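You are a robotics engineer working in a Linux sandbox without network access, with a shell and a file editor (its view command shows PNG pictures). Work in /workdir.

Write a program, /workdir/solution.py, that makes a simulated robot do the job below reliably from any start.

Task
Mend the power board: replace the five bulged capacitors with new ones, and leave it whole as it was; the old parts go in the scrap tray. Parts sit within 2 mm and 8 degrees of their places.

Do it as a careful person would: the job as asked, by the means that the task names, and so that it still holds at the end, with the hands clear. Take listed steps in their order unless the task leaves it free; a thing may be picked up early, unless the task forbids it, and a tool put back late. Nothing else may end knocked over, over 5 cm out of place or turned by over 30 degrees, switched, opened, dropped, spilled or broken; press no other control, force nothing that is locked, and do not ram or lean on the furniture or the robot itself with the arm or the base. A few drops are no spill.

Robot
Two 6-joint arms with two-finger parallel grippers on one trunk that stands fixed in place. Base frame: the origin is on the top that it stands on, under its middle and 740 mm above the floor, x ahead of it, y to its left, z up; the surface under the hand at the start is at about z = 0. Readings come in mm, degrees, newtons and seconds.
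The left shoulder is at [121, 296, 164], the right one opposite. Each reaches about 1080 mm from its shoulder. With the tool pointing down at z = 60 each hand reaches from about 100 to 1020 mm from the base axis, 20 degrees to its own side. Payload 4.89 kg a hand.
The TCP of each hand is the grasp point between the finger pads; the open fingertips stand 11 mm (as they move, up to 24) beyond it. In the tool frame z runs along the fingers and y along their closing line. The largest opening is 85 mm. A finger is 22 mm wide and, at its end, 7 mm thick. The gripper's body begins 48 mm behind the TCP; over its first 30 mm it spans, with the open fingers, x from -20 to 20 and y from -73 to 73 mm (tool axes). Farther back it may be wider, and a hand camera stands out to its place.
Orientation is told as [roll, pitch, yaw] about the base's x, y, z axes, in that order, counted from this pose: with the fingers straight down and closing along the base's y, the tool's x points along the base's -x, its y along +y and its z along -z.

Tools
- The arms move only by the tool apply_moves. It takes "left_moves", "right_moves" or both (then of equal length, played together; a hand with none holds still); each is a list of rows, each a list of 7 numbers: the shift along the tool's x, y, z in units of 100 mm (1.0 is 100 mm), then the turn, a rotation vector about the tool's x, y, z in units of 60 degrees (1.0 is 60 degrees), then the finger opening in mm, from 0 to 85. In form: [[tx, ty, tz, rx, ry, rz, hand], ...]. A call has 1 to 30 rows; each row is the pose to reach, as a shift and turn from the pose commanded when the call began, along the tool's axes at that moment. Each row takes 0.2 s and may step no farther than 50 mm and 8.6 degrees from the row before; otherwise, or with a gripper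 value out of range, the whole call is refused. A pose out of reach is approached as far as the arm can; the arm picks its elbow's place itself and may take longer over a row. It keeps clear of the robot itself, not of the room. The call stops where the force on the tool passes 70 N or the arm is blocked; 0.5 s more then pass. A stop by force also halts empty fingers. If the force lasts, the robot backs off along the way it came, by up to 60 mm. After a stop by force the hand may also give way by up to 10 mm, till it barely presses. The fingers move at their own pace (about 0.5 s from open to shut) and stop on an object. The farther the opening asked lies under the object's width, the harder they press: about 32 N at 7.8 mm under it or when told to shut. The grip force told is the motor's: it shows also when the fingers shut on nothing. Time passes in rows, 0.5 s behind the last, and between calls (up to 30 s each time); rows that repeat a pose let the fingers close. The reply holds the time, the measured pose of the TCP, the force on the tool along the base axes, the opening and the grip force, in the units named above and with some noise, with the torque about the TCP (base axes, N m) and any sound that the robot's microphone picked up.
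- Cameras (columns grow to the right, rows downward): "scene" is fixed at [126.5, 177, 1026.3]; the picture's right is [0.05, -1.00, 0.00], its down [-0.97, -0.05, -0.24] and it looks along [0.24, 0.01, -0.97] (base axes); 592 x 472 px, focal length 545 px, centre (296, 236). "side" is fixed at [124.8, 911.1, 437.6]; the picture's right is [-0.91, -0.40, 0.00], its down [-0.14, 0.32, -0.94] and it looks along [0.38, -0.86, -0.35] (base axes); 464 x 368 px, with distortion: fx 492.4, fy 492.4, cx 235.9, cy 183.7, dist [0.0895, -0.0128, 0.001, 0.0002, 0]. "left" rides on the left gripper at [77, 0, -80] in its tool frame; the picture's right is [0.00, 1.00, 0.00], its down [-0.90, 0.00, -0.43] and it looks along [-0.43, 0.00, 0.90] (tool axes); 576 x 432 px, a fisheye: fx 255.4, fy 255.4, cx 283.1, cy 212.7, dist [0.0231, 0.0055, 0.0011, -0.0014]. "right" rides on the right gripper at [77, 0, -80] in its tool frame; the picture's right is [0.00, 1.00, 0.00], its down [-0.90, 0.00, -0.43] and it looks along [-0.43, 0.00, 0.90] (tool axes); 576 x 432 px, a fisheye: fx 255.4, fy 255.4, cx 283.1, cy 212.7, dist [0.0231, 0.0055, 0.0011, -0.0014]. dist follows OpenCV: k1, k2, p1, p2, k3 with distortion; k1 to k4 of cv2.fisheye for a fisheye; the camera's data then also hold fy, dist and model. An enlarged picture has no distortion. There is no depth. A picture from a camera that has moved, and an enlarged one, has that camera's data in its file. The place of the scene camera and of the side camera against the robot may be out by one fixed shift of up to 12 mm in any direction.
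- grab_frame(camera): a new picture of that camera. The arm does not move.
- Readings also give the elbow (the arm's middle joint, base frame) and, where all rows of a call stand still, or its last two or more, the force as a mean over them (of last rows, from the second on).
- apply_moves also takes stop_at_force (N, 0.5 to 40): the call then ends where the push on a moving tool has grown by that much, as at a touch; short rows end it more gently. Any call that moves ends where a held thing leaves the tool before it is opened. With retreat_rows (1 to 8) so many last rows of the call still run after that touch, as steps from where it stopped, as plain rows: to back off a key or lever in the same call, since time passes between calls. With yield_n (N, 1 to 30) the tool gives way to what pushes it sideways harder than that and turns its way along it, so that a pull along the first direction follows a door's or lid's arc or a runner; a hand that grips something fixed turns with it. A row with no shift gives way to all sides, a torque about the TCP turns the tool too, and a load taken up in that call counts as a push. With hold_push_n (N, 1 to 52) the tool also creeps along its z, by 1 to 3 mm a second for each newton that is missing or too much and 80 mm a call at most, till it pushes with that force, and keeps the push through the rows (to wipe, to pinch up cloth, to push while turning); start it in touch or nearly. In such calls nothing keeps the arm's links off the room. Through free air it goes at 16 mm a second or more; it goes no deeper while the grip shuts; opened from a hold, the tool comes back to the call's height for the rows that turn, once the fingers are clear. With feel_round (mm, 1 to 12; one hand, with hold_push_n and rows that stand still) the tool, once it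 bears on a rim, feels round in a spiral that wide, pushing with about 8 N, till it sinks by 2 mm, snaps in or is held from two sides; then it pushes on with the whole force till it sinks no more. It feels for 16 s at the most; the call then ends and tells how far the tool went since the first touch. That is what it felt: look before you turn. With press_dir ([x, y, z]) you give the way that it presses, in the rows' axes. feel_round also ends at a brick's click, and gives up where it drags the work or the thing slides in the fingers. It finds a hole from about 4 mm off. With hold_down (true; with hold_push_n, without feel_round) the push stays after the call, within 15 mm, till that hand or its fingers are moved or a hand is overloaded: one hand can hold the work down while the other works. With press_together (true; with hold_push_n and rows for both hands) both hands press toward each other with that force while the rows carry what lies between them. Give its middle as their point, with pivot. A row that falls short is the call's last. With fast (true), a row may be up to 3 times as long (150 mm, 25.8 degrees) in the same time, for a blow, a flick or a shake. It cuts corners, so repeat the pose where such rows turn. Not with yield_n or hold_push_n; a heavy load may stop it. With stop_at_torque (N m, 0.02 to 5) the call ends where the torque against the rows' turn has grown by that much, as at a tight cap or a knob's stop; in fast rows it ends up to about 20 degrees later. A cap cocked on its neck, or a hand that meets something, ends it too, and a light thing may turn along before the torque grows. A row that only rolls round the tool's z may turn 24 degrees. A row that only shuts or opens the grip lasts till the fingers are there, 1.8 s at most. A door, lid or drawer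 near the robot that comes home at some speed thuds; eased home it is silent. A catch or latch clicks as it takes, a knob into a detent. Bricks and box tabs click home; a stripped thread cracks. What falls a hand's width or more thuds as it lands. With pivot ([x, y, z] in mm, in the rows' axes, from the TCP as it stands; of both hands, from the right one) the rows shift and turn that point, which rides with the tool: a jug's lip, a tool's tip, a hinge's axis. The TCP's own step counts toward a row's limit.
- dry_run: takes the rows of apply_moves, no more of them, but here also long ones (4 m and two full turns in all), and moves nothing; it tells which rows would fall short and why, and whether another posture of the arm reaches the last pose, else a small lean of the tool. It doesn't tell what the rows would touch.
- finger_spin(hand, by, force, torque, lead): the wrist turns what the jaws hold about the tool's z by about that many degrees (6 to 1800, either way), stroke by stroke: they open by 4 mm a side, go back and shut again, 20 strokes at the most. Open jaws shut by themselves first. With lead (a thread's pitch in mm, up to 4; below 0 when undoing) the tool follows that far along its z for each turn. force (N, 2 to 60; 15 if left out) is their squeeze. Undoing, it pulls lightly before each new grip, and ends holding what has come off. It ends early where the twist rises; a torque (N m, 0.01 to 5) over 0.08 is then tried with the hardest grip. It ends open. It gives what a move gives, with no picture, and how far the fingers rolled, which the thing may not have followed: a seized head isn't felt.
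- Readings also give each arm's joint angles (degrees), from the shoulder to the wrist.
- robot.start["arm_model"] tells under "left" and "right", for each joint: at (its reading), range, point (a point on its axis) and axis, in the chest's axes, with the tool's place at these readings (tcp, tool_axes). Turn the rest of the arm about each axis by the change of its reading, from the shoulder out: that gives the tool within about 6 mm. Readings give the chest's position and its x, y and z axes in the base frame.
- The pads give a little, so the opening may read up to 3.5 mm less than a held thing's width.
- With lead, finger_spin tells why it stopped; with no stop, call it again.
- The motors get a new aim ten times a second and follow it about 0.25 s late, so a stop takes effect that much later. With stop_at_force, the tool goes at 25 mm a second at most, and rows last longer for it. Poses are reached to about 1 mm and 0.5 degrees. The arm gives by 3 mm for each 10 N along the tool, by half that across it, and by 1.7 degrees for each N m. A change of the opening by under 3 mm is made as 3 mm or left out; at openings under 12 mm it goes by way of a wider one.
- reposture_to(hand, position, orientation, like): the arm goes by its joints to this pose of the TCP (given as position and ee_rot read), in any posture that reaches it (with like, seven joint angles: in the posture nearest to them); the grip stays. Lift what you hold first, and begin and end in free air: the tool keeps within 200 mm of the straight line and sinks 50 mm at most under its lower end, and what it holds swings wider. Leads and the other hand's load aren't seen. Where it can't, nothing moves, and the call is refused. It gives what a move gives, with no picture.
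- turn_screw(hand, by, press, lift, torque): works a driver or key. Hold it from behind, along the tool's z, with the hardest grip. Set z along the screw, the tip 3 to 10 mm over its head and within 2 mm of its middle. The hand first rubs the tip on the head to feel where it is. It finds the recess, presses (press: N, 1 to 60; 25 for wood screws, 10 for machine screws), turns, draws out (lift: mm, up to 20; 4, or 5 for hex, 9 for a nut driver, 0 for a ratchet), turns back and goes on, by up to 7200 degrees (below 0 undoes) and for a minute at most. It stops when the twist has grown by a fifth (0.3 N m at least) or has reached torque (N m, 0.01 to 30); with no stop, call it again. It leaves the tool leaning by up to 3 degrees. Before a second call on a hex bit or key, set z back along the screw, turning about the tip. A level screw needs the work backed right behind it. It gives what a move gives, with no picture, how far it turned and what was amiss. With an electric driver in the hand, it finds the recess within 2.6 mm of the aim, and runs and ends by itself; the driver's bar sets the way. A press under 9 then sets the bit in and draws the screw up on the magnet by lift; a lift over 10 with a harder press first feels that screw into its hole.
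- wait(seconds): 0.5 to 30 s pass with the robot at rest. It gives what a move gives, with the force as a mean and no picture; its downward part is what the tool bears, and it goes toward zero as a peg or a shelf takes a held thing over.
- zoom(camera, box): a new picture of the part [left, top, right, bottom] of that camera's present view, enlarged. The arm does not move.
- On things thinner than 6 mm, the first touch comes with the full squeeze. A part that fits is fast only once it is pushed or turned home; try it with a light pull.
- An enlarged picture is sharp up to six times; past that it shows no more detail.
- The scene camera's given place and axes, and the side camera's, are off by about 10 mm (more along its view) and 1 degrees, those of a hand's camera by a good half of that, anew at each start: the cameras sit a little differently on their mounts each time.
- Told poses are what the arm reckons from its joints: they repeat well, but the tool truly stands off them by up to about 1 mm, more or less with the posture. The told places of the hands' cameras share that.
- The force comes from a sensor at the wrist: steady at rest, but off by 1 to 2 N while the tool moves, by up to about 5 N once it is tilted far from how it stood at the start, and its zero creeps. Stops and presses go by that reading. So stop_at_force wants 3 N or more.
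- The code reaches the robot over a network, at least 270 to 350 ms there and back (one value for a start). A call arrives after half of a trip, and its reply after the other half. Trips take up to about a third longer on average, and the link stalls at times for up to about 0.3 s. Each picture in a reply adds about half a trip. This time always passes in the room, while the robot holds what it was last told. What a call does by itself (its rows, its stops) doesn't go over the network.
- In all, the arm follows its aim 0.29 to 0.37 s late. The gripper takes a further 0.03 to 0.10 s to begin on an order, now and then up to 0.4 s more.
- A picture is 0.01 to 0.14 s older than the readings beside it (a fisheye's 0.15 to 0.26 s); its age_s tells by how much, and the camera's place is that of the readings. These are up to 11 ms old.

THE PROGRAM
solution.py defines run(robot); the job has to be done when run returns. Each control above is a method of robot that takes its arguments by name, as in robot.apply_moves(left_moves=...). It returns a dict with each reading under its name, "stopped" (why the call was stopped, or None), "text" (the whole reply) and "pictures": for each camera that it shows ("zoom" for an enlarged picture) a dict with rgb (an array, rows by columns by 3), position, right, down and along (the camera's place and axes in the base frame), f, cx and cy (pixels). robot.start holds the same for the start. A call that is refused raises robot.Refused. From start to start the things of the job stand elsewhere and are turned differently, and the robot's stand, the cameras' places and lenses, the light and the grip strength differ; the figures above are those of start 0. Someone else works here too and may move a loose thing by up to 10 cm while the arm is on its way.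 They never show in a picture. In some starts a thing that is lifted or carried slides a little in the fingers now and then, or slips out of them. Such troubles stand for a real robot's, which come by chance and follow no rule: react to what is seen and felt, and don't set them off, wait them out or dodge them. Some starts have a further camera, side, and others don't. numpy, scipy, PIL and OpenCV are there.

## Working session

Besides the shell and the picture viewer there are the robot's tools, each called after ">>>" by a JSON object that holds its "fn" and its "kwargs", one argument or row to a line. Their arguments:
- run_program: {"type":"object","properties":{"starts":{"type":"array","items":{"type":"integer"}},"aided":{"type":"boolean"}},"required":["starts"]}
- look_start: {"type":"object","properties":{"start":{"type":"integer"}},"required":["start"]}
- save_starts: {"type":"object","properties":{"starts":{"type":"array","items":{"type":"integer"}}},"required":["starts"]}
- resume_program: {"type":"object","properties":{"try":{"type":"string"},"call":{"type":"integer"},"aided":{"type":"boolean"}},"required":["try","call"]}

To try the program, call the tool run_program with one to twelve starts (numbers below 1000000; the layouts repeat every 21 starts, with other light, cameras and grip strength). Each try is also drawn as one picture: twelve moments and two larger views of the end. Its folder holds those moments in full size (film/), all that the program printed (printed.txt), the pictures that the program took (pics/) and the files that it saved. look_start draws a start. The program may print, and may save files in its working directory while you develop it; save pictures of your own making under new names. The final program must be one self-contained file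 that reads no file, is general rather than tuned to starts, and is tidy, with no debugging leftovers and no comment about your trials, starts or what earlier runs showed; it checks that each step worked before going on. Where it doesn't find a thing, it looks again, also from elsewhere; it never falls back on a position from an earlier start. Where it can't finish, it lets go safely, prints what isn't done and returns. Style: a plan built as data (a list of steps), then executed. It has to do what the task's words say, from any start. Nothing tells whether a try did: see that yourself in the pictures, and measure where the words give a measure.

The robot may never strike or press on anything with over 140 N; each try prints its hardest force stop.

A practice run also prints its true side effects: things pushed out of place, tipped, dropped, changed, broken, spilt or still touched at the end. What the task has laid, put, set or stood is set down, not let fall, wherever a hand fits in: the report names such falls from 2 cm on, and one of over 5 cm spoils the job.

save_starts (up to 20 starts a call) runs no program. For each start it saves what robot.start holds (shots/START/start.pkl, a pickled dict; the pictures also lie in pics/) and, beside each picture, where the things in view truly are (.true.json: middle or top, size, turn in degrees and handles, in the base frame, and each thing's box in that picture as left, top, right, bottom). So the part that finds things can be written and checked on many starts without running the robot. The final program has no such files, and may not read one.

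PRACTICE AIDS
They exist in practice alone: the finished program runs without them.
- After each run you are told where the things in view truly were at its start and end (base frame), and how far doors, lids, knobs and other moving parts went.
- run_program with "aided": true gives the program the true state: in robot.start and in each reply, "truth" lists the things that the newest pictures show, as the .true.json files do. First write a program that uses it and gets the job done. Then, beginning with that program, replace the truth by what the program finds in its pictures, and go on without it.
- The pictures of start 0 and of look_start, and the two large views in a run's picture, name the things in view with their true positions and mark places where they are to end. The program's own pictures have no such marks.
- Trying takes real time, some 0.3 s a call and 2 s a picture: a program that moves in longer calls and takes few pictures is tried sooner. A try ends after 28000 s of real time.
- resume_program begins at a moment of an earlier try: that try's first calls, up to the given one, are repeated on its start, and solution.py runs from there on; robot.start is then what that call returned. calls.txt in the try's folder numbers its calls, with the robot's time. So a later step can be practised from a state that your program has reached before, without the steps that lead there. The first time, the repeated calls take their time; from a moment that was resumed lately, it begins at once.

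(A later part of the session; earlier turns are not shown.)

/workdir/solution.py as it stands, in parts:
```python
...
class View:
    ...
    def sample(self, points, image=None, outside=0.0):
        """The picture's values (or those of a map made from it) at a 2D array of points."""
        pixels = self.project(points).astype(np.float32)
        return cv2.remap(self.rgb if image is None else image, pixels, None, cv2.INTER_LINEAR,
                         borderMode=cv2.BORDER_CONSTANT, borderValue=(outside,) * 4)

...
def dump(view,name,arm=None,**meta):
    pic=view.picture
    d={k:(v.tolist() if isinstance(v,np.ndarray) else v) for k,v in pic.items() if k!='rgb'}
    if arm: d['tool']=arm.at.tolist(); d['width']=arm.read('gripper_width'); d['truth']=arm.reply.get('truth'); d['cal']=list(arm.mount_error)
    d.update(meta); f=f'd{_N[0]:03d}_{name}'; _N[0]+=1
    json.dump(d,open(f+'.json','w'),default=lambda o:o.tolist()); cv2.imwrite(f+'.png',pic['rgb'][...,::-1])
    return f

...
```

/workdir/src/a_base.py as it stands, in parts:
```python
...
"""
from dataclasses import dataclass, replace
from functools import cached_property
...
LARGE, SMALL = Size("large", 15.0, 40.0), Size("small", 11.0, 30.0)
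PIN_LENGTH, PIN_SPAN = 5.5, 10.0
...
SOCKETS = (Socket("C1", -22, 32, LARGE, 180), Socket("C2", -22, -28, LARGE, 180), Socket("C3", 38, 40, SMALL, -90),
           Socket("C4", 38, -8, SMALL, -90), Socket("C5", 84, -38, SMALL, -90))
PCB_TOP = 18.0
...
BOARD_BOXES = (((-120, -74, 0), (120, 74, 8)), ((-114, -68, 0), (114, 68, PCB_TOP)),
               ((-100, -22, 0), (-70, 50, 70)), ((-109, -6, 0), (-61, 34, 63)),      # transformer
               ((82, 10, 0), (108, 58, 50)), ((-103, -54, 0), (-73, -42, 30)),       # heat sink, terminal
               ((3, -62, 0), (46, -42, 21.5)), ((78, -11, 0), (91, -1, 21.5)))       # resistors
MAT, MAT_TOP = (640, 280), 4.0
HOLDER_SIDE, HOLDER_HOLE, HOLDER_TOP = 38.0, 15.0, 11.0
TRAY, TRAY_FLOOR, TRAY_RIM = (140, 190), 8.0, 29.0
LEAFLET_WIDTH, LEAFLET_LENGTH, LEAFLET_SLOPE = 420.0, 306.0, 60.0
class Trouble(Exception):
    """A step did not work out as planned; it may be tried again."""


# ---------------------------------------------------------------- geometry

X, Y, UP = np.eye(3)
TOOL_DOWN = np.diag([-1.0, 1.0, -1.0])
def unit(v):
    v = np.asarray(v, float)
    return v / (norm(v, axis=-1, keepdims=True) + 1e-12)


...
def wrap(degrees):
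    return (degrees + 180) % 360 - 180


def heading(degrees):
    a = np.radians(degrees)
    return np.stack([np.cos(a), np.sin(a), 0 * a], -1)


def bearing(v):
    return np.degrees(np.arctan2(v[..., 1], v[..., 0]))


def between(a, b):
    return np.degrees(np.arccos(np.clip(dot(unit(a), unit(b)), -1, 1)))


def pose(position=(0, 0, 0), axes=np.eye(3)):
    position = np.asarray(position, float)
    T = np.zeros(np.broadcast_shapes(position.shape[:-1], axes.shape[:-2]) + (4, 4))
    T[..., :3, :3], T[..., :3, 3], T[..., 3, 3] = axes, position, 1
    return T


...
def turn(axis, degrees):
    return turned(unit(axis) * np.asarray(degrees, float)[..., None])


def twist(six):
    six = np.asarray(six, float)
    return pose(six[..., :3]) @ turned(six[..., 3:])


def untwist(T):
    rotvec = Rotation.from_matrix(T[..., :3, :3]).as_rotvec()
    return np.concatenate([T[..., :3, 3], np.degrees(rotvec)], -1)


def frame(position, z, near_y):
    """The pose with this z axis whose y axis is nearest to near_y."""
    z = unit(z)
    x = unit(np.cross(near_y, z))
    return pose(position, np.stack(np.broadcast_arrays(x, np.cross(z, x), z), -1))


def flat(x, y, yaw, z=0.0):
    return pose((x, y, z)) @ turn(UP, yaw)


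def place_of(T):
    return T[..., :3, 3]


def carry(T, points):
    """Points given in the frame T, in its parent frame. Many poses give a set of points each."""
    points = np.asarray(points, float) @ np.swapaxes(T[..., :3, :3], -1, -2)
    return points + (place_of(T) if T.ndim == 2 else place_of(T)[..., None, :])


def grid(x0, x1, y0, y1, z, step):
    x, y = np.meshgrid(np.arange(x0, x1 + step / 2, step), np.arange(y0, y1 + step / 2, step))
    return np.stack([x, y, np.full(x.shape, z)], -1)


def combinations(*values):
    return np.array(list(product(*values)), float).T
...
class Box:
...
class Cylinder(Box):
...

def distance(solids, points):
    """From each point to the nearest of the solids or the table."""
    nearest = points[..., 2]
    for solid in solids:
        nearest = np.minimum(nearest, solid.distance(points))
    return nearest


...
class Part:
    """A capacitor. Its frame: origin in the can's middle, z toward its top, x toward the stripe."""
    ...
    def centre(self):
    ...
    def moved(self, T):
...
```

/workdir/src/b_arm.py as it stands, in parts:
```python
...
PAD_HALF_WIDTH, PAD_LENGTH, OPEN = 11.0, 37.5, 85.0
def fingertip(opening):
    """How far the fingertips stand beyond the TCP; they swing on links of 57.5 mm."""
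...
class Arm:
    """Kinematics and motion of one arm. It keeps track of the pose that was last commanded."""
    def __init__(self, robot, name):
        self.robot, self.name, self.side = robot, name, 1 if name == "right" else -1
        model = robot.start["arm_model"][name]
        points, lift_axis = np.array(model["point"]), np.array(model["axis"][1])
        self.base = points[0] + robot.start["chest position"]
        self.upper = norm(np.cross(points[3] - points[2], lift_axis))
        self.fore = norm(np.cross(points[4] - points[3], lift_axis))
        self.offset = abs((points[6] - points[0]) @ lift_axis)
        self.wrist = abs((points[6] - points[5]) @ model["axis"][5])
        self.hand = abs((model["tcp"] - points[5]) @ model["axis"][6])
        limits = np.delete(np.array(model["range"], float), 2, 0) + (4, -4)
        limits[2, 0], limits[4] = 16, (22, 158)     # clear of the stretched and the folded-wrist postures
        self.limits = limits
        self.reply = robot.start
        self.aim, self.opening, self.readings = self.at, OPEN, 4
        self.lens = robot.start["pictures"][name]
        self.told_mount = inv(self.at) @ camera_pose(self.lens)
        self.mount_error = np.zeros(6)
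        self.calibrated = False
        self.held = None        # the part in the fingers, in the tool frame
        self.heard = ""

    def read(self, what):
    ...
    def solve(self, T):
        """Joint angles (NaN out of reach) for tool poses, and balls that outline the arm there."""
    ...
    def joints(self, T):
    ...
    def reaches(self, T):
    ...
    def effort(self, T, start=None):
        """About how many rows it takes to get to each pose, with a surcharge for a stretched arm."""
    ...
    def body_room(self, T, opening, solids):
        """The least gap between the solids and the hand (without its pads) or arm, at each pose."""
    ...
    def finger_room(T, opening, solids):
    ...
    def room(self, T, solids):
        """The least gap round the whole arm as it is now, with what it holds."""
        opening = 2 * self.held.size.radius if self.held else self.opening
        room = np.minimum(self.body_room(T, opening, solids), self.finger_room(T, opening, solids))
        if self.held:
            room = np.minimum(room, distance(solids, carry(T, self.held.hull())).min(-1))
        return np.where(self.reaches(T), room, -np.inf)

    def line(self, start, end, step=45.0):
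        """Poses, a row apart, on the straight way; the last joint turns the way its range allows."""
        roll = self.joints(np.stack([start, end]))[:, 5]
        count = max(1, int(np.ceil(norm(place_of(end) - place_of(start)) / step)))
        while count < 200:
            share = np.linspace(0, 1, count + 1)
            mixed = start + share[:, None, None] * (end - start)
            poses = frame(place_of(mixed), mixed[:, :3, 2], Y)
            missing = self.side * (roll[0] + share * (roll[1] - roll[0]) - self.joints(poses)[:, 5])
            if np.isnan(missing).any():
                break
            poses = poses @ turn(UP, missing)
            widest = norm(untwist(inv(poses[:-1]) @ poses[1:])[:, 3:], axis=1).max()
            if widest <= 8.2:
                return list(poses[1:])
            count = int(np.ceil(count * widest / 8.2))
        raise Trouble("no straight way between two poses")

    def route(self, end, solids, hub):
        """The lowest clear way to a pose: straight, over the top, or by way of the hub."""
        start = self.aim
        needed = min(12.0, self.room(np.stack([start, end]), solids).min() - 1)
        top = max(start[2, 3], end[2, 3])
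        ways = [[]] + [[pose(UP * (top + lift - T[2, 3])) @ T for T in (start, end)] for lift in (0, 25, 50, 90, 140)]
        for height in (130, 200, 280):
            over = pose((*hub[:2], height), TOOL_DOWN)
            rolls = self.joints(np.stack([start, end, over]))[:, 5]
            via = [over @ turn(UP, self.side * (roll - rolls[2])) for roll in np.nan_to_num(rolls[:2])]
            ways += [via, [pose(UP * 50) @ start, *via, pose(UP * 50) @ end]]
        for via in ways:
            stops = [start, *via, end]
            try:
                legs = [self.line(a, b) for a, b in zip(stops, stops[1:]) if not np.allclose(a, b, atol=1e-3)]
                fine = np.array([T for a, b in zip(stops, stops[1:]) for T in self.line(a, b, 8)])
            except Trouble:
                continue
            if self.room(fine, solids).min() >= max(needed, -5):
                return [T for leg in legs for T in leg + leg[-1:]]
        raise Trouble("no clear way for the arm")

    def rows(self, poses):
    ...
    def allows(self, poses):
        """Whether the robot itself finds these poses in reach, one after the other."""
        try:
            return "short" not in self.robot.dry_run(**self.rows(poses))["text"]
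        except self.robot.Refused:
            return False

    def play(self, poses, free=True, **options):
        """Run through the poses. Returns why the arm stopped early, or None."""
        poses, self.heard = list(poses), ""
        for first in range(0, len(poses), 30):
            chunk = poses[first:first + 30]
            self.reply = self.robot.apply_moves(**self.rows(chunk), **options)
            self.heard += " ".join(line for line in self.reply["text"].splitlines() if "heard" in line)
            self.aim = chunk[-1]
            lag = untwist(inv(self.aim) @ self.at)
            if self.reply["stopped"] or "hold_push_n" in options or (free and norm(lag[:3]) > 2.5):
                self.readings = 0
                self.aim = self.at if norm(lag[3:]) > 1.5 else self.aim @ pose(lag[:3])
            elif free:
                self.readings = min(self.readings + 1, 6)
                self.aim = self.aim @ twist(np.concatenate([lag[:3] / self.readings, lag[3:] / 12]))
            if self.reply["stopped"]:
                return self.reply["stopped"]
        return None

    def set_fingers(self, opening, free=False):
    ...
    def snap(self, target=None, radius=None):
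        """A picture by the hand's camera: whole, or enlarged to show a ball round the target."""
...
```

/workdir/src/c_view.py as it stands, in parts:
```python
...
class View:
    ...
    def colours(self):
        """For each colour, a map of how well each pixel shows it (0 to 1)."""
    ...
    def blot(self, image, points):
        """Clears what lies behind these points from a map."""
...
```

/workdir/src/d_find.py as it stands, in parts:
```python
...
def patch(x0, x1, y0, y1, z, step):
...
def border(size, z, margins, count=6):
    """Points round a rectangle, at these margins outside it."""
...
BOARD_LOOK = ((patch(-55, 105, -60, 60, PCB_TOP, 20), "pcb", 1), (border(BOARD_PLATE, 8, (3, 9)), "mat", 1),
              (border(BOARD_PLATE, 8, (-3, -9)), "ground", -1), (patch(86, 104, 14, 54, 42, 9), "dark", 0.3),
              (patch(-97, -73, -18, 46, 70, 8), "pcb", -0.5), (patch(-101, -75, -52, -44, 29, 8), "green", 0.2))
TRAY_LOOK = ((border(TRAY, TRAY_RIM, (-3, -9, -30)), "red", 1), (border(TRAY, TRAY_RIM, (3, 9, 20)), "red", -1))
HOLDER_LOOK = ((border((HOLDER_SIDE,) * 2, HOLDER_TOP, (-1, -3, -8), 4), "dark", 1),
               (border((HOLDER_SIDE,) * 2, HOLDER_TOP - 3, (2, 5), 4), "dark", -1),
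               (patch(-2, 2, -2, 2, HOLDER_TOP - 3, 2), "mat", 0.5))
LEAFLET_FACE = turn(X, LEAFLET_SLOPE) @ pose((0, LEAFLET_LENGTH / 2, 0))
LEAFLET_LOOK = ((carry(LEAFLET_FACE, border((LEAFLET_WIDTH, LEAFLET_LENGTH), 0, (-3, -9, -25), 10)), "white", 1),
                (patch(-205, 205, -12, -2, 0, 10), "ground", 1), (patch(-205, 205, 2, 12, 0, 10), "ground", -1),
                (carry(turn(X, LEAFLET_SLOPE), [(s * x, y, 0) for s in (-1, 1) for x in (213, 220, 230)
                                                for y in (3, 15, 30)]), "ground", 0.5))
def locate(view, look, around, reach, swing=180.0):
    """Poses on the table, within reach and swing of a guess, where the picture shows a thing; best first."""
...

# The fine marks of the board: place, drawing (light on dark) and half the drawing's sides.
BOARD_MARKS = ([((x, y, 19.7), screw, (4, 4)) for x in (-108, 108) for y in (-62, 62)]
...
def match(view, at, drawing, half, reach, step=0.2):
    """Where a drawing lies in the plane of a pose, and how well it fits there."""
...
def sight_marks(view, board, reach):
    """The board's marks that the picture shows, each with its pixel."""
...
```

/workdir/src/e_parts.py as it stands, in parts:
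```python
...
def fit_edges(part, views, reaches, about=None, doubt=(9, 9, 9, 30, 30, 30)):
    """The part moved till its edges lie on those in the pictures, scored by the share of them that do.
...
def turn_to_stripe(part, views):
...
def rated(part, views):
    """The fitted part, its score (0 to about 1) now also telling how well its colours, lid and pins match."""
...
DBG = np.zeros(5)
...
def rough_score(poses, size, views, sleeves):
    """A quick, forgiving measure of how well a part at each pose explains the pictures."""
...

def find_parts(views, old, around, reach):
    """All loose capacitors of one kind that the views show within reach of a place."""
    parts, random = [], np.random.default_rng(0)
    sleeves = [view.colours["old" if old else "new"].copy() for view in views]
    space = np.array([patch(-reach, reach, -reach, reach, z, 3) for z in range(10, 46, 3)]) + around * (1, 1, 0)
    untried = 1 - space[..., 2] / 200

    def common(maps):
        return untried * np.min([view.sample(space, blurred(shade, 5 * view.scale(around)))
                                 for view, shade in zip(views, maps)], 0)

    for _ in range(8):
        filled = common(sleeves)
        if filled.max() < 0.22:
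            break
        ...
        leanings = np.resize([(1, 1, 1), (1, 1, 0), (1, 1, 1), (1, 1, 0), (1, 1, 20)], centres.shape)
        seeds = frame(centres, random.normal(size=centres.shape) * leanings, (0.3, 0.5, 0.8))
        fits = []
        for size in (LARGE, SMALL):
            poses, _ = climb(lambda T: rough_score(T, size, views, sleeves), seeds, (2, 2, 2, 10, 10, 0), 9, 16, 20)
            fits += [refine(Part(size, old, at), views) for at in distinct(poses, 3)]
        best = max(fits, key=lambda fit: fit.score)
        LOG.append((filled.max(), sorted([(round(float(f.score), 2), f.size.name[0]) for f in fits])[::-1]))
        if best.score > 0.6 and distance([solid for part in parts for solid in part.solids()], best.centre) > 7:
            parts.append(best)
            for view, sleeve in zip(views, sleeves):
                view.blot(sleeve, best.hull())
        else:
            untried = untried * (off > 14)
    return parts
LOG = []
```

View /workdir/w/t.png

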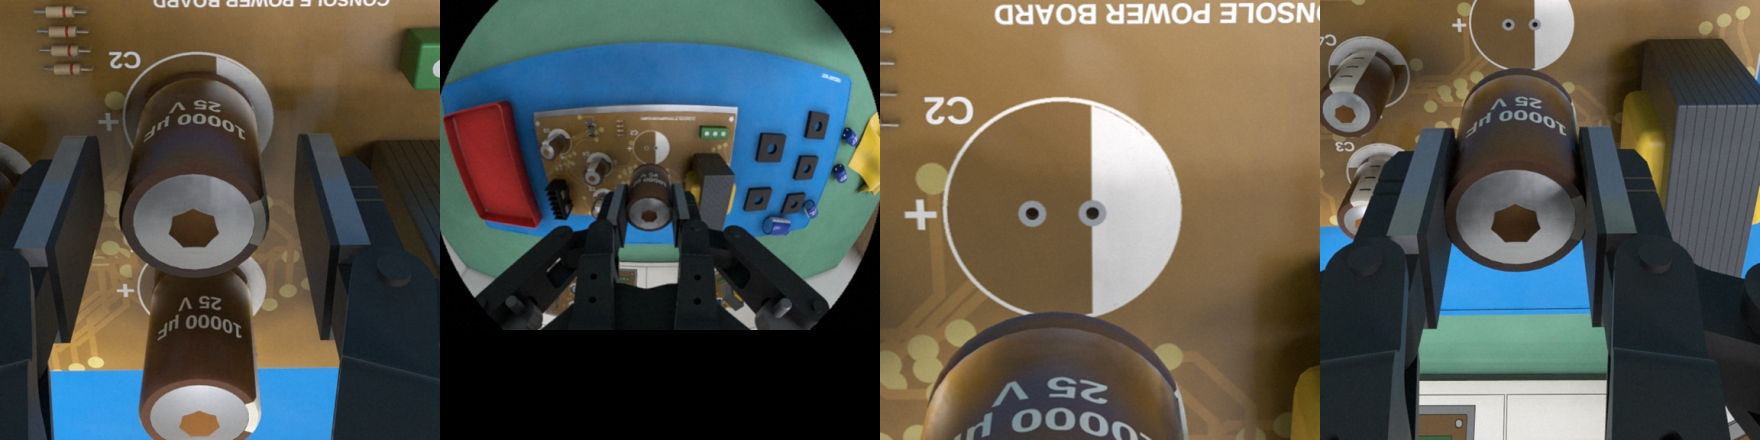

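```bash
cd /workdir && python3 - <<'E'
s=open('src/a_base.py').read()
s=s.replace('''def distance(solids, points):''','''class Heap:
    """Something shapeless that covers some points of a level grid, up to a height."""

    def __init__(self, points, covered, top):
        steps = np.array([points[1, 0], points[0, 1]]) - points[0, 0]
        self.corner, self.step, self.axes, self.top = points[0, 0], norm(steps[0]), unit(steps), top
        self.gap = ndimage.distance_transform_edt(~covered) if covered.any() else np.full(covered.shape, np.inf)

    def distance(self, points):
        cell = (points - self.corner) @ self.axes.T / self.step
        nearest = np.clip(cell, 0, np.array(self.gap.shape) - 1)
        aside = np.hypot(self.gap[tuple(np.moveaxis(nearest.round().astype(int), -1, 0))], norm(cell - nearest, axis=-1))
        return np.hypot(aside * self.step, np.maximum(points[..., 2] - self.top, 0))


def distance(solids, points):''')
open('src/a_base.py','w').write(s)

s=open('src/b_arm.py').read()
s=s.replace("opening = 2 * self.held.size.radius if self.held else self.opening","opening = self.grip_width if self.held else self.opening")
s=s.replace('''        self.calibrated = False
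        self.held = None        # the part in the fingers, in the tool frame
        self.heard = ""
''','''        self.held = None        # the part in the fingers, in the tool frame
        self.grip_width, self.heard = 0.0, ""
''')
s=s.replace('''            if self.reply["stopped"]:
                return self.reply["stopped"]''','''            if self.held and self.read("gripper_width") < 2 * self.held.size.radius - 8:
                self.held = None
                raise Trouble("the part slipped out of the fingers")
            if self.reply["stopped"]:
                return self.reply["stopped"]''')
s=s.replace('''        try:
            return "short" not in self.robot.dry_run(**self.rows(poses))["text"]''','''        try:
            return "short" not in self.robot.dry_run(**self.rows(poses[::-1][::len(poses) // 30 + 1][::-1]))["text"]''')
open('src/b_arm.py','w').write(s)

s=open('src/d_find.py').read()
s=s.replace('''TRAY_LOOK =''','''MAT_LOOK = ((border(MAT, MAT_TOP, (-3, -10, -30), 12), "mat", 1), (border(MAT, MAT_TOP, (3, 10, 30), 12), "mat", -1))
TRAY_LOOK =''')
s=s.replace('''# The fine marks''','''def footprint(size):
    """The drawing of an empty socket, with its white mark toward x."""
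    def drawing(x, y):
        ring, hole = np.hypot(x, y) - size.radius - 5, np.hypot(abs(x) - PIN_SPAN / 2, y)
        return np.where(hole < 2.25, 0.5 * (hole > 1), (ring < 0) & ((ring > -0.6) | (x > PIN_SPAN / 2)))
    return drawing


# The fine marks''')
open('src/d_find.py','w').write(s)

s=open('src/e_parts.py').read()
s=s.replace('''def find_parts(views, old, around, reach):
    """All loose capacitors of one kind that the views show within reach of a place."""''','''def refit(part, view, about, doubt):
    """A known part found again in one picture; the doubt is how far it may have moved about a pose."""
    scatter = np.random.default_rng(0).normal(size=(600, 6)) * doubt * 2
    poses = about @ twist(scatter) @ inv(about) @ part.at
    likely = poses[np.argsort(-rough_score(poses, part.size, [view], [view.colours[part.colour]]))[:3]]
    fits = []
    for at in (part.at, *likely):
        trial = turn_to_stripe(fit_edges(replace(part, at=at), [view], (4, 3, 2, 1.5), about, doubt), [view])
        fits.append(rated(fit_edges(trial, [view], (1.5, 1, 0.6, 0.5), about, doubt), [view]))
    return max(fits, key=lambda fit: fit.score + 0.04 * (fit is fits[0]))


def find_parts(views, old, around, reach, known):
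    """The capacitors of one kind, other than the known ones, that the views show within reach of a place."""''')
s=s.replace('''    sleeves = [view.colours["old" if old else "new"].copy() for view in views]
''','''    sleeves = [view.colours["old" if old else "new"].copy() for view in views]
    for part, (view, sleeve) in product(known, zip(views, sleeves)):
        view.blot(sleeve, part.hull())
''').replace("for part in parts for solid in part.solids()], best.centre)","for part in parts + known for solid in part.solids()], best.centre)")
open('src/e_parts.py','w').write(s)
E
cat > src/f_bench.py <<'E'


# ---------------------------------------------------------------- the bench: what stands where

def cheapest(cost, count):
    order = np.argsort(cost)[:count]
    return order[np.isfinite(cost[order])]


class Bench:
    """What is known of the things on the table, and the looks that find it out."""

    def __init__(self, robot):
        self.robot, self.arm, self.idle_arm = robot, Arm(robot, "right"), Arm(robot, "left")
        self.hub = np.array([330.0, 60.0, 0.0])      # the middle of the arm's working area
        self.board = self.tray = None
        self.holders, self.loose = [], []
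        self.is_old = {socket: True for socket in SOCKETS}      # the sockets that hold a part
        self.fixed = {"robot": [Cylinder(pose(self.idle_arm.base * (1, 1, 0)), 85, 0, 230),
                                Cylinder(pose(), 70, 0, 140), Cylinder(pose((-85, 0, 0)), 35, 0, 900)]}
        self.cloth = []

    def seat(self, socket, old=False):
        """The part as it sits in the socket."""
        return Part(socket.size, old, self.board @ flat(socket.x, socket.y, socket.stripe, PCB_TOP + socket.size.length / 2))

    def seated(self):
        return [] if self.board is None else [self.seat(socket, old) for socket, old in self.is_old.items()]

    @staticmethod
    def bodies(parts, but):
        return [solid for part in parts if not but or norm(part.centre - but.centre) > 8 for solid in part.solids()]

    def hard(self, but=None):
        return [solid for solids in self.fixed.values() for solid in solids] + self.bodies(self.seated(), but)

    def solids(self, but=None):
        return self.hard(but) + self.bodies(self.loose, but) + self.cloth

    def way_to(self, end):
        return self.arm.route(end, self.solids(), self.hub)

    def travel(self, way):
        if way and (self.arm.play(way + way[-1:]) or norm(place_of(self.arm.at - way[-1])) > 5):
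            raise Trouble("the arm was held up on its way")

    def look(self, target, radius, far, side=0.0, slant=0.0, yaw=None):
        """A picture of a ball round the target, from about this far, this side and this slant off the vertical."""
        arm = self.arm
        sides, slants, farther, spin, up, aside = combinations(
            side + np.arange(0, 360, 30), (0.1, 15, 28, 40), (1, 1.25), range(0, 360, 30), (8, 18, 28), (-20, 0, 20))
        outward = turn(heading(sides + 90), slants)[:, :3, 2]
        poses = (frame(target + outward * (far * farther)[:, None], -outward, X)
                 @ turn(UP, spin) @ turn(Y, aside) @ turn(X, -up) @ inv(arm.mount))
        wide = min(np.degrees(np.arctan(radius / far)), 30)
        cost = (between(outward, turn(heading(side + 90), slant)[:3, 2]) + arm.effort(poses) + 30 * (farther - 1)
                + between(poses[:, :3, 2], -UP) / 6 + abs(aside) / 10
                + np.maximum(np.hypot(up, aside) + wide - 45, 0) + np.maximum(wide - up - 12, 0))
        if yaw is not None:
            cost += abs(wrap(bearing(-poses[:, :3, 0]) - yaw)) / 2
        poses = poses[cheapest(np.where(arm.reaches(poses), cost, np.inf), 3000)]
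        for first in range(0, len(poses), 150):
            batch = poses[first:first + 150]
            for end in batch[arm.room(batch, self.solids()) > 15][:3]:
                way = self.way_to(end)
                if way and arm.allows(way):
                    self.travel(way)
                    return arm.snap(target, radius) if radius < far else arm.snap()
        raise Trouble("no place to look from")

    def make_room(self):
        """Raises both hands over everything, and swings the idle arm back beside the trunk."""
        for arm in (self.arm, self.idle_arm):
            arm.play(arm.line(arm.aim, pose((*arm.aim[:2, 3], 380), TOOL_DOWN)))
        idle, stops = self.idle_arm, [self.idle_arm.aim]
        for swing in np.linspace(idle.side * idle.joints(idle.aim)[0], 164, 10):
            x, y, _ = idle.base + 330 * heading(swing) + idle.side * idle.offset * heading(swing + 90)
            stops.append(flat(x, y, swing, 380) @ pose(axes=TOOL_DOWN))
        idle.play([T for a, b in zip(stops, stops[1:]) for T in idle.line(a, b)])
        _, centres, radii = idle.solve(idle.at)
        self.fixed["idle arm"] = [Cylinder(pose(centre), r, -r, r) for centre, r in zip(centres, radii)]

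    def overviews(self):
        """Wide pictures of the table, from its middle first and then from round about."""
        for shift in ((0, 0, 0), (-20, 270, 0), (-20, -270, 0), (-170, 100, 0), (150, 450, 0), (150, -450, 0)):
            yield self.look(self.hub + shift, 600, 450)

    def find_board(self):
        """Finds the board and the leaflet, and learns from the board's marks how the camera sits on the hand."""
        for view in self.overviews():
            poses, scores = locate(view, BOARD_LOOK, pose(view.position * (1, 1, 0)), 400)
            if scores[0] > 0.5:
                break
        else:
            raise Trouble("the board is not in sight")
        self.place_board(poses[0])
        self.note_surroundings(view)
        middle = carry(self.board, (0, 0, PCB_TOP))
        views = [self.look(middle, 135, 240, *stance) for stance in ((90, 28, -90), (180, 28, -30), (0, 15, 0), (-90, 28, 90))]
        board, self.arm.mount_error = adjust(views, self.board, self.arm.mount_error, 1.0)
        self.place_board(board)
        view.at = view.told @ twist(self.arm.mount_error)
        self.note_surroundings(view)

    def place_board(self, at):
        self.board, self.fixed["board"] = at, [Box(at, *corners) for corners in BOARD_BOXES]

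    def note_surroundings(self, view):
        poses, scores = locate(view, LEAFLET_LOOK, self.board, 400)
        if scores[0] > 0.6:
            half = np.array([LEAFLET_WIDTH, LEAFLET_LENGTH]) / 2
            self.leaflet = poses[0] @ LEAFLET_FACE
            self.fixed["leaflet"] = [Box(self.leaflet, (*-half, -120), (*half, 0))]
        poses, _ = locate(view, MAT_LOOK, self.board, 120, 40)
        self.fixed["mat"] = [slab(poses[0], MAT, MAT_TOP)]
        self.note_tray(view, self.board, 400)

    def note_tray(self, view, around, reach):
        poses, scores = locate(view, TRAY_LOOK, around, reach)
        if scores[0] > 0.6:
            self.tray, (x, y) = poses[0], np.array(TRAY) / 2 - 2
            self.fixed["tray"] = [slab(self.tray, TRAY, TRAY_FLOOR)] + [
                slab(self.tray @ pose(side * middle), size, TRAY_RIM)
                for side in (-1, 1) for middle, size in ((x * X, (4, TRAY[1])), (y * Y, (TRAY[0], 4)))]
        return scores[0] > 0.6

    def blobs(self, view, shade, height, least, most):
        """The middles of the patches of a map, seen on a level plane, whose area is between these bounds."""
        points = grid(-330, 330, -330, 330, height, 2) + view.position * (1, 1, 0)
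        labels, count = ndimage.label(ndimage.binary_closing(view.sample(points, shade) > 0.5, iterations=2))
        patches = (points[labels == k + 1] for k in range(count))
        return [cells.mean(0) for cells in patches if least < 4 * len(cells) < most]

    def find_holders(self):
        """Finds the holders, and the cloth, on the transformer's side of the board."""
        view = self.look(carry(self.board, (-260, 0, 0)), 600, 330)
        points = carry(self.board, grid(-700, 500, -400, 400, 10, 4))
        cloth = ndimage.binary_opening(view.sample(points, view.colours["yellow"]) > 0.5, iterations=2)
        cloth &= distance(self.fixed["board"], points + 10 * UP) > 19
        self.cloth = [Heap(points, cloth, 20), Heap(points, ndimage.binary_erosion(cloth, iterations=3), 50)]
        self.holders = []
        for spot in self.blobs(view, view.colours["dark"], HOLDER_TOP, 400, 2400):
            if self.fixed["mat"][0].distance(spot) < HOLDER_TOP:
                poses, scores = locate(view, HOLDER_LOOK, pose((*spot[:2], self.board[2, 3]), self.board[:3, :3]), 12, 45)
                DEBUG("holder", carry(inv(self.board), place_of(poses[0])), scores[0])
                if scores[0] > 0.35 and distance(self.fixed["board"], spot) > 5:
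                    self.holders.append(poses[0])
        self.fixed["holders"] = [slab(at, (HOLDER_SIDE,) * 2, HOLDER_TOP) for at in self.holders]
        if not self.holders:
            raise Trouble("no holder is in sight")

    def inspect(self, spot, old):
        """Looks at a place from three sides, and notes the loose parts there."""
        first = bearing(place_of(self.arm.at @ self.arm.mount) - spot)
        views = [self.look(spot, 75, 190, first + side, 28) for side in (0, 120, 240)]
        known = [part for part in self.seated() if part.old == old]
        found = find_parts(views, old, spot, 51, known)
        self.loose = found + [part for part in self.loose if part.old != old or (
            norm((part.centre - spot)[:2]) > 40 and all(norm(part.centre - new.centre) > 18 for new in found))]

    def unexplained(self, view, old):
        """The places where a wide picture shows sleeves of one kind that belong to no known part."""
        shade = view.colours["old" if old else "new"].copy()
        for part in self.seated() + self.loose:
            view.blot(shade, part.centre + 1.25 * (part.hull() - part.centre))
        if "leaflet" in self.fixed:
            view.blot(shade, carry(self.leaflet, patch(-210, 210, -125, 155, 0, 140)))
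        return self.blobs(view, shade, 15, 120, 6000)

    def find_loose(self, old, count):
        """Searches the table till it knows this many loose parts of one kind."""
        def missing():
            return sum(part.old == old for part in self.loose) < count

        views = self.overviews()
        while missing():
            view, tried = next(views, None), []
            if view is None:
                return
            while missing():
                spots = [spot for spot in self.unexplained(view, old) if all(norm(spot - other) > 20 for other in tried)]
                DEBUG("spots", np.round(spots))
                if not spots:
                    break
                tried.append(min(spots, key=lambda spot: norm(spot - place_of(self.arm.at))))
                with suppress(OutOfReach):
                    self.inspect(tried[-1], old)
E
python3 - <<'E'
s=open('/workdir/src/a_base.py').read()
s=s.replace('''class Heap:''','''def slab(at, size, top):
    return Box(at, (-size[0] / 2, -size[1] / 2, -10), (size[0] / 2, size[1] / 2, top))


class Heap:''').replace("from dataclasses","from contextlib import suppress\nfrom dataclasses").replace('''it may be tried again."""
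''','''it may be tried again."""


class OutOfReach(Trouble):
    """The arm has no clear way to where it is needed."""
''')
open('/workdir/src/a_base.py','w').write(s)
s=open('/workdir/src/f_bench.py').read()
s=s.replace('raise Trouble("no place to look from")','raise OutOfReach("no place to look from")').replace("self.board = self.tray = None","self.board = self.tray = self.leaflet = None")
open('/workdir/src/f_bench.py','w').write(s)
s=open('/workdir/src/b_arm.py').read()
s=s.replace('''        raise Trouble("no clear way for the arm")''','''        return None''').replace("or by way of the hub.","or by way of the hub; else None.").replace("return [T for leg in legs for T in leg + leg[-1:]]","return [T for leg in legs for T in leg + leg[-1:]] or [end]")
s=s.replace('raise Trouble("no straight way','raise OutOfReach("no straight way').replace("except Trouble:","except OutOfReach:")
open('/workdir/src/b_arm.py','w').write(s)
E
cat > src/g_job.py <<'E'


# ---------------------------------------------------------------- grasps

# How far the hand may lean near the table: away from its camera (above 0) and toward it (below 0).
LEAN_AWAY, LEAN_TOWARD = 55.0, -35.0
FROM_ABOVE = pose(axes=TOOL_DOWN)


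def side_grasps(part):
    """Tool poses that grip the can across, with their lean against its axis and the length that the pads touch."""
    half, tip = part.size.length / 2, fingertip(2 * part.size.radius)
    leans = (-90, -70, -55, -45, LEAN_TOWARD, -20, 0, 20, 35, 45, LEAN_AWAY, 70, 90)
    end, roll, lean, bite, margin = combinations((0, 180), range(0, 360, 10), leans, (4, 6, 8, 11), (0.3, 0.55, 0.85))
    across, along = PAD_HALF_WIDTH * abs(heading(lean)[:, :2]).T
    tips = np.stack([np.where(lean < 0, -1, 1) * (across - bite), 0 * lean, along + (margin - 1) * half], -1)
    local = turn(UP, roll) @ pose(tips) @ turn(Y, lean) @ FROM_ABOVE @ pose(-tip * UP)
    axis = carry(inv(local), np.arange(0.5 - half, half)[:, None] * UP)
    touch = np.sum((abs(axis[..., 0]) < PAD_HALF_WIDTH) & (axis[..., 2] < tip), 1)
    level = frame(part.centre, part.axis, np.cross(UP, part.axis) + 1e-6 * part.at[:3, 1])
    return level @ turn(Y, end) @ local, lean + end, np.minimum(touch, 2.5 * bite)


def end_grasps(part):
    """Tool poses that grip a lying part from lid to pins."""
    tip = fingertip(part.size.length + PIN_LENGTH)
    flip, lean, bite, shift = combinations((0, 180), range(-30, 31, 15), (4, 7), (-4, 0, 4))
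    level = frame(part.centre - part.axis * PIN_LENGTH / 2, part.axis, np.cross(UP, part.axis) + 1e-6 * part.at[:3, 1])
    return (frame(place_of(level), level[:3, 0], part.axis) @ turn(Y, lean) @ turn(UP, flip)
            @ pose(np.stack([shift, 0 * shift, bite - tip], -1)))


def fitting_grasps(part):
    """Tool poses that grip the part from its top, with its stripe toward the camera."""
    depth = np.array([20, 17, 14])[:, None]
    return part.at @ turn(UP, 180) @ pose((part.size.length / 2 - depth + fingertip(2 * part.size.radius)) * UP) @ FROM_ABOVE


def backed_off(T, by):
    """The pose moved upward in the plane of the finger pads."""
    y = T[..., :3, 1]
    return pose(by * unit(UP - y * y[..., 2:])) @ T


def raised(T, by):
    return pose(by * UP) @ T


def shortfall(values, wanted):
    return np.maximum(wanted - values, 0)


# ---------------------------------------------------------------- the job

class Job(Bench):
    """The handling: each step works from what is known, so it can be tried again after trouble."""

    HOVER = 32.0

    def __init__(self, robot):
        super().__init__(robot)
        self.scrapped, self.failed_grasps = 0, []

    def grasp_options(self, part):
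        """Rows of (cost, pose, width, opening) for taking the part, the best for what comes next first."""
        poses, lean, touch = side_grasps(part)
        cost = 1.2 * shortfall(touch, 20) + np.where(touch < 9, np.inf, 0)
        if part.old:
            cost += shortfall(abs(wrap(2 * lean) / 2), np.where(wrap(2 * lean) > 0, LEAN_AWAY, -LEAN_TOWARD)) / 2
        else:
            cost += 25 + np.where((lean < LEAN_TOWARD) | (lean > LEAN_AWAY), 30, np.maximum(lean / 10, -lean / 5))
        kinds = [(poses, cost, 2 * part.size.radius)]
        if abs(part.tilt - 90) < 20:
            kinds.append((end_grasps(part), 65, part.size.length + PIN_LENGTH))
        if not part.old:
            kinds.append((fitting_grasps(part), np.array([0, 2, 5]), 2 * part.size.radius))
        hard, loose, cloth = ([solid for solid in solids if solid.distance(part.centre) < 70]
                              for solids in (self.hard(part), self.bodies(self.loose, part), self.cloth))
        options = []
        for (poses, cost, width), gap in product(kinds, (6.0, 2.5)):
            opening, slant = width + 2 * gap, between(poses[:, :3, 2], -UP)
            cost = cost + 6 - gap + slant / 20 + shortfall(35, slant) / 4 + 15 * abs(poses[:, 2, 1]) + self.arm.effort(poses) / 5
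            for failed in self.failed_grasps:
                cost += 12 * (norm(untwist(inv(failed) @ poses), axis=1) < 15)
            keep = cheapest(np.where((slant < 60) & (abs(poses[:, 2, 1]) < 0.6) & self.arm.reaches(poses), cost, np.inf), 2500)
            poses, cost = poses[keep], cost[keep]
            room = np.minimum(Arm.finger_room(poses, opening, hard), Arm.finger_room(poses, width, hard))
            nudge = np.minimum(*(Arm.finger_room(backed_off(poses, by), opening, loose) for by in (0, 8)))
            cost += (np.where((room < 0.8) | (nudge < -5), np.inf, 0) + 4 * shortfall(room, 3) + 6 * shortfall(nudge, 2.5)
                     + 2 * shortfall(Arm.finger_room(poses, opening, cloth), 3))
            keep = cheapest(cost, 700)
            poses, cost = poses[keep], cost[keep]
            if len(keep):
                room = self.arm.body_room(poses, opening, self.hard(part) + loose)
                cost += np.where(room < 1.5, np.inf, shortfall(room, 8))
                options += [(cost[k], poses[k], width, opening) for k in cheapest(cost, 40)]
        return sorted(options, key=lambda option: option[0])

    def take(self, parts):
        """Grips whichever of the parts is the easiest; each comes with an extra cost."""
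        arm, refused = self.arm, []
        options = [(cost + extra, part, *rest) for part, extra in parts for cost, *rest in self.grasp_options(part)]
        for cost, part, grasp, width, opening in sorted(options, key=lambda option: option[0]):
            if all(norm(untwist(inv(other) @ grasp)) > 15 for other in refused):
                arm.opening = opening
                way = self.way_to(backed_off(grasp, self.HOVER))
                if way and arm.allows(way + [grasp]):
                    break
                refused.append(grasp)
        else:
            raise OutOfReach("no part can be gripped where it lies")
        DEBUG("take", part, "cost", cost, "opening", opening, "slant", between(grasp[:3, 2], -UP), "lean", between(grasp[:3, 2], -part.axis), "roll", grasp[2, 1], "refused", len(refused))
        self.travel(way)
        self.loose = [other for other in self.loose if other is not part]
        seen = self.confirm(part)
        grasp = pose((seen.centre - part.centre) * (1, 1, 0)) @ grasp
        if arm.play(arm.line(arm.aim, backed_off(grasp, self.HOVER - 5)) + arm.line(backed_off(grasp, self.HOVER - 5), grasp, 5), stop_at_force=7):
            if norm(place_of(arm.at - grasp)) > 4:
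                self.failed_grasps.append(grasp)
                raise Trouble("the fingers met something on their way down")
            arm.play([backed_off(arm.aim, 1)])
        arm.set_fingers(0)
        DEBUG("grip", arm.read("gripper_width"), width, arm.read("gripper_force"), arm.read("force"))
        if not width - 4 - PIN_LENGTH * (width > part.size.length) < arm.read("gripper_width") < width + 2:
            self.failed_grasps.append(grasp)
            arm.set_fingers(opening)
            raise Trouble("the fingers did not close on the part")
        held = seen.moved(inv(arm.at))
        arm.held, arm.grip_width = held.moved(pose(-Y * held.centre[1] * (width < part.size.length))), width

    def confirm(self, part):
        """The part as a picture from here shows it, if it still is where it is thought to be."""
        seen = refit(part, self.arm.snap(part.centre, 42), pose(part.centre), (1.5, 1.5, 0.3, 2, 2, 4))
        DEBUG("confirm", seen, untwist(inv(part.at) @ seen.at), DBG)
        if seen.score < (0.35 if part.old else 0.6) or norm(seen.centre - part.centre) > 5 or between(seen.axis, part.axis) > 12:
            raise Trouble("a part is not where it was")
        return seen

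    def measure_held(self):
        """Finds how the part sits in the fingers."""
        part = self.arm.held.moved(self.arm.at)
        about = frame(part.centre, part.axis, self.arm.at[:3, 1] + 1e-3 * self.arm.at[:3, 0])
        seen = refit(part, self.arm.snap(part.centre, 36), about, (2, 0.6, 3, 0.5, 5, 4))
        DEBUG("held", seen.moved(inv(self.arm.at)), untwist(inv(about) @ seen.at @ inv(part.at) @ about), DBG)
        if seen.score > 0.55:
            self.arm.held = seen.moved(inv(self.arm.at))
        return seen.score > 0.55

    def lift(self, by=HOVER):
        self.arm.play(self.arm.line(self.arm.aim, backed_off(self.arm.aim, by), 12))

    def set_down(self, places, cost, clear):
        """Puts the held part at the best of these poses, well clear of other things; returns it as it was let go."""
        arm, held = self.arm, self.arm.held
        poses, opening = places @ inv(held.at), arm.grip_width + 10
        hull = carry(poses, held.hull())
        hull[..., 2] = np.maximum(hull[..., 2], hull[..., 2].min(1, keepdims=True) + 12)
        solids = self.solids()
        space = np.minimum(distance(solids, hull).min(1) / 12, distance(self.bodies(self.loose, None), hull + 0 * UP, False).min(1) / clear)
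        cost = cost + 30 * shortfall(space, 1) + arm.effort(poses) / 4 + norm(place_of(poses - arm.aim), axis=1) / 80
        keep = cheapest(np.where(arm.reaches(poses) & (space > 0.1), cost, np.inf), 1500)
        poses, cost = poses[keep], cost[keep]
        body, fingers = arm.body_room(poses, opening, solids), arm.finger_room(poses, opening, solids)
        cost += np.where((body < 2) | (fingers < 0.5), np.inf, 0) + 1.5 * shortfall(body, 10) + 2 * shortfall(fingers, 5)
        for k in cheapest(cost, 12):
            way = self.way_to(raised(poses[k], 22))
            if way and arm.allows(way + [poses[k]]):
                break
        else:
            raise OutOfReach("there is no room to set the part down")
        DEBUG("set_down", held.moved(poses[k]), "cost", cost[k], "body", body[k], "fingers", fingers[k], "slant", between(poses[k][:3, 2], -UP))
        self.travel(way)
        self.measure_held()
        goal = poses[k] @ held.at @ inv(arm.held.at)
        planned, now = held.moved(poses[k]), arm.held.moved(poses[k])
        goal = pose(planned.centre) @ turn(np.cross(now.axis, planned.axis), between(now.axis, planned.axis)) @ pose(-now.centre) @ poses[k]
        if min(arm.body_room(goal, opening, solids), arm.finger_room(goal, opening, solids)) < -1:
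            raise Trouble("the part has shifted in the fingers")
        near = raised(goal, 3)
        arm.play(arm.line(arm.aim, raised(goal, 15), 5) + arm.line(raised(goal, 15), near, 5) + arm.line(near, raised(goal, -1.5), 1.5), False, stop_at_force=4)
        DEBUG("down", arm.reply["stopped"], untwist(inv(goal) @ arm.at), (arm.at - goal)[2, 3], arm.read("force"))
        if (arm.at - goal)[2, 3] > 4:
            raise Trouble("the part met something on its way down")
        part, arm.held = arm.held.moved(arm.at), None
        arm.set_fingers(opening)
        self.lift()
        return part

    def lying_poses(self, spots, tilts):
        """Poses of the held part resting on the spots with the jaws level, and by how much each is not lying flat."""
        held = self.arm.held
        slants = np.arange(LEAN_TOWARD, LEAN_AWAY + 1, 1.0)
        off_flat = abs(between(carry(turn(Y, slants) @ FROM_ABOVE, [held.axis])[:, 0], UP) - 90)
        best = slants[np.argmin(off_flat + abs(slants) / 5)]
        index, yaw, share = combinations(range(len(spots)), range(0, 360, 30), tilts)
        turns = turn(UP, yaw) @ turn(Y, best * share) @ FROM_ABOVE @ pose(axes=held.at[:3, :3])
        lowest = carry(turns, replace(held, at=pose()).hull())[..., 2].min(1, keepdims=True)
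        return pose(spots[index.astype(int)] - lowest * UP) @ turns, abs(between(turns[:, :3, 2], UP) - 90)

    def lay_in_tray(self):
        view = self.look(carry(self.tray, (0, 0, TRAY_FLOOR)), 600, 200)
        if not self.note_tray(view, self.tray, 130):
            if not any(self.note_tray(view, self.board, 500) for view in self.overviews()):
                raise Trouble("the tray is not in sight")
            raise Trouble("the tray is not where it was")
        floor = carry(self.tray, grid(10 - TRAY[0] / 2, TRAY[0] / 2 - 10, 10 - TRAY[1] / 2, TRAY[1] / 2 - 10, 22, 2))
        covered = ndimage.binary_opening(view.sample(floor, view.colours["red"]) < 0.5, iterations=2)
        self.fixed["scrap"] = [Heap(floor, covered, TRAY_FLOOR + 2 * LARGE.radius)]
        DEBUG("tray", untwist(inv(self.board) @ self.tray), covered.sum() * 4)
        spots = patch(-36, 36, -60, 60, TRAY_FLOOR, 12)
        places, off_flat = self.lying_poses(carry(self.tray, spots), (1, 0.7, 0.35))
        self.set_down(places, off_flat / 2, 12)
        self.scrapped += 1

    def lay_aside(self):
        spots = carry(self.board, patch(-290, -150, -110, 90, MAT_TOP, 20))
        places, off_flat = self.lying_poses(spots, (1,))
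        return self.set_down(places, off_flat, 30)

    def stand_on_holder(self):
        index, yaw = combinations(range(len(self.holders)), range(0, 360, 15))
        places = np.array(self.holders)[index.astype(int)] @ pose((HOLDER_TOP + self.arm.held.size.length / 2) * UP) @ turn(UP, yaw)
        return self.set_down(places, 0, 25)

    def take_out(self, socket):
        """Pulls the old part out of the socket and lays it in the tray."""
        arm = self.arm
        if socket in self.is_old:
            if not arm.held:
                self.take([(self.seat(socket, True), 0)])
            if arm.play(arm.line(arm.aim, raised(arm.aim, 14), 3), False, stop_at_force=35):
                raise Trouble("the old part does not come out")
            DEBUG("pulled", arm.heard, arm.read("force"))
            del self.is_old[socket]
            self.lift(12)
        elif not arm.held:
            self.find_loose(True, 1)
            self.take([(part, 0) for part in self.loose if part.old])
            self.lift()
        self.lay_in_tray()

    def find_new_parts(self):
        self.find_loose(False, len(SOCKETS) - sum(not old for old in self.is_old.values()))

    def fit(self, socket):
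        """Brings a new part into the grip from above, by way of a holder, and presses it into the socket."""
        arm = self.arm
        for _ in range(8):
            if not arm.held:
                self.find_new_parts()
                right = [part for part in self.loose if not part.old and part.size == socket.size]
                if not right:
                    raise Trouble(f"no {socket.size.name} new part is in sight")
                blocking = [part for part in self.loose if part not in right and part.tilt > 10
                            and any(norm(part.centre - other.centre) < 50 for other in right)]
                self.take([(part, 0) for part in right] + [(part, 20) for part in blocking])
                self.lift()
            held = arm.held
            lean = np.degrees(np.arctan2(held.axis[0], -held.axis[2]))
            if held.size == socket.size and held.tilt > 168 and between(held.at[:3, 0], X) < 25:
                return self.press_in(socket)
            can_stand = abs(held.axis[1]) < 0.3 and LEAN_TOWARD - 5 < lean < LEAN_AWAY + 7
            self.loose.append(self.confirm(self.stand_on_holder() if can_stand else self.lay_aside()))
        raise Trouble("the part does not come to stand")

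    def press_in(self, socket):
        arm, size = self.arm, socket.size
        self.travel(self.way_to(raised(self.seat(socket).at @ inv(arm.held.at), 2 * size.radius + 42)))
        print_at = self.seat(socket).at @ pose(-UP * size.length / 2)
        half = size.radius + 6
        view = arm.snap(place_of(print_at), half + 12)
        middle, fit = match(view, print_at, footprint(size), (half, half), 6)
        DEBUG("socket", socket.name, middle - place_of(print_at), fit)
        if fit < 0.6:
            raise Trouble("the socket is not where it was, or not empty")
        seat = pose(middle - place_of(print_at)) @ self.seat(socket).at
        for height in (PIN_LENGTH + 8, PIN_LENGTH + 3):
            if not self.measure_held():
                raise Trouble("the part cannot be made out in the fingers")
            goal = seat @ inv(arm.held.at)
            arm.play(arm.line(arm.aim, raised(goal, height), 15) + [raised(goal, height)] * 2)
            DEBUG("hover", untwist(inv(raised(seat, height)) @ arm.at @ arm.held.at), arm.read("force"))
        for height in np.arange(7, -7, -1.0):
            arm.play([raised(goal, height)] * 3, False)
            DEBUG("press", height, untwist(inv(seat) @ arm.at @ arm.held.at), arm.read("force"), arm.heard)
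            if "snap" in arm.heard:
                break
        else:
            self.lift()
            raise Trouble("the part did not snap in")
        arm.play([raised(goal, (arm.at - goal)[2, 3] - 0.5)] * 2, False)
        arm.held, self.is_old[socket] = None, False
        arm.set_fingers(2 * size.radius + 8)
        self.lift()
        self.confirm(Part(size, False, seat))

    def recover(self):
        self.lift()

    def withdraw(self):
        self.travel(self.way_to(pose(self.hub + 250 * UP, TOOL_DOWN)))


PLAN = [
    ("make room", Job.make_room),
    ("find the board", Job.find_board),
    ("find the holders", Job.find_holders),
    ("find the new parts", Job.find_new_parts),
    *[(f"put the old {socket.name} in the tray", Job.take_out, socket) for socket in reversed(SOCKETS)],
    *[(f"fit a new {socket.name}", Job.fit, socket) for socket in SOCKETS],
    ("withdraw", Job.withdraw),
]


def run(robot):
    job = Job(robot)
    for name, step, *arguments in PLAN:
        for _ in range(4):
            try:
                DEBUG("STEP", name)
                step(job, *arguments)
                break
            except Trouble as trouble:
                print(f"{name}: {trouble}")
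                job.recover()
        else:
            print("Not done:", name)
            return
E
python3 - <<'E'
s=open('/workdir/src/a_base.py').read()
s=s.replace('''def distance(solids, points):
    """From each point to the nearest of the solids or the table."""
    nearest = points[..., 2]''','''def distance(solids, points, table=True):
    """From each point to the nearest of the solids or the table."""
    nearest = points[..., 2] + (0 if table else np.inf)''')
open('/workdir/src/a_base.py','w').write(s)
E
cat > w/dev.py <<'E'


# ======== development only
import json, time as _time, builtins
np.set_printoptions(suppress=True, precision=2, linewidth=220)
_N=[0]; _J=[None]; _C=[0]; _LOGF=[None]; _OUT=[]
def _fmt(a):
    if isinstance(a,Part): return f"<{a.colour} {a.size.name} {a.centre.round(1)} tilt {a.tilt:.1f} hd {bearing(a.axis):.0f} sc {a.score:.2f}>"
    if isinstance(a,(float,np.floating)): return f"{a:.2f}"
    if isinstance(a,list) and a and isinstance(a[0],Part): return ' '.join(map(_fmt,a))
    return str(a).replace('\n','')
def DEBUG(*a):
    if _LOGF[0] is None: _LOGF[0]=open('log.txt','w')
    t=_J[0].arm.reply.get('clock',0) if _J[0] else 0
    builtins.print(f"[{t:5.0f} c{_C[0]} p{_N[0]-1}]",*map(_fmt,a),file=_LOGF[0],flush=True)
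def print(*a): DEBUG('PRINT',*a); builtins.print(*a)
_snap=Arm.snap
def _snap2(self,target=None,radius=None):
    import sys
    v=_snap(self,target,radius); pic=v.picture; f=sys._getframe(1); name=f.f_code.co_name
    if name=='look': name=f.f_back.f_code.co_name
    d={k:(x.tolist() if isinstance(x,np.ndarray) else x) for k,x in pic.items() if k!='rgb'}
    d.update(tool=self.at,cal=self.mount_error,target=target,board=_J[0].board,held=self.held and [self.held.size.name,self.held.old,self.held.at],truth=_T[0])
    p=f.f_locals.get('part')
    if isinstance(p,Part): d['part']=[p.size.name,p.old,p.at]
    n=f'd{_N[0]:03d}_{name.strip("<>")}'; _N[0]+=1
    json.dump(d,open(n+'.json','w'),default=lambda o:o.tolist()); cv2.imwrite(n+'.png',pic['rgb'][...,::-1]); return v
Arm.snap=_snap2
_T=[None]
class _Rob:
    def __init__(s,r): s.r=r; s.start=r.start; s.Refused=r.Refused
    def __getattr__(s,n):
        def f(**k):
            _C[0]+=1; out=getattr(s.r,n)(**k)
            if out.get('pictures') and 'truth' in out: _T[0]=out['truth']
            if out.get('stopped'): DEBUG('  stopped:',out['stopped'])
            for l in out['text'].splitlines():
                if 'heard' in l or (n=='dry_run' and 'short' in l): DEBUG('  ',l[:200])
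            return out
        return f
_ji=Job.__init__
def _ji2(self,robot): _ji(self,robot); _J[0]=self
Job.__init__=_ji2
_fp=find_parts
def find_parts(*a):
    LOG.clear(); r=_fp(*a); DEBUG('found',r,[l[1][0] for l in LOG]); return r
_adj=adjust
def adjust(*a):
    r=_adj(*a); DEBUG('adjust',untwist(r[0]),r[1],[len(sight_marks(v,r[0],1)) for v in a[0]]); return r
_run=run
def run(robot):
    t=_time.process_time()
    try: _run(_Rob(robot))
    finally: print('END clock',_J[0].arm.reply.get('clock'),'cpu',round(_time.process_time()-t),'calls',_C[0],'pics',_N[0])
E
cat > w/build.sh <<'E'
#!/bin/sh
cd /workdir; cat src/*.py w/dev.py $1 > solution.py; python3 -m pyflakes solution.py 2>/dev/null; python3 -c "import solution"
E
chmod +x w/build.sh; w/build.sh; wc -l src/*.py
```

```text
  242 src/a_base.py
  218 src/b_arm.py
   86 src/c_view.py
  127 src/d_find.py
  223 src/e_parts.py
  187 src/f_bench.py
  328 src/g_job.py
 1411 total
```

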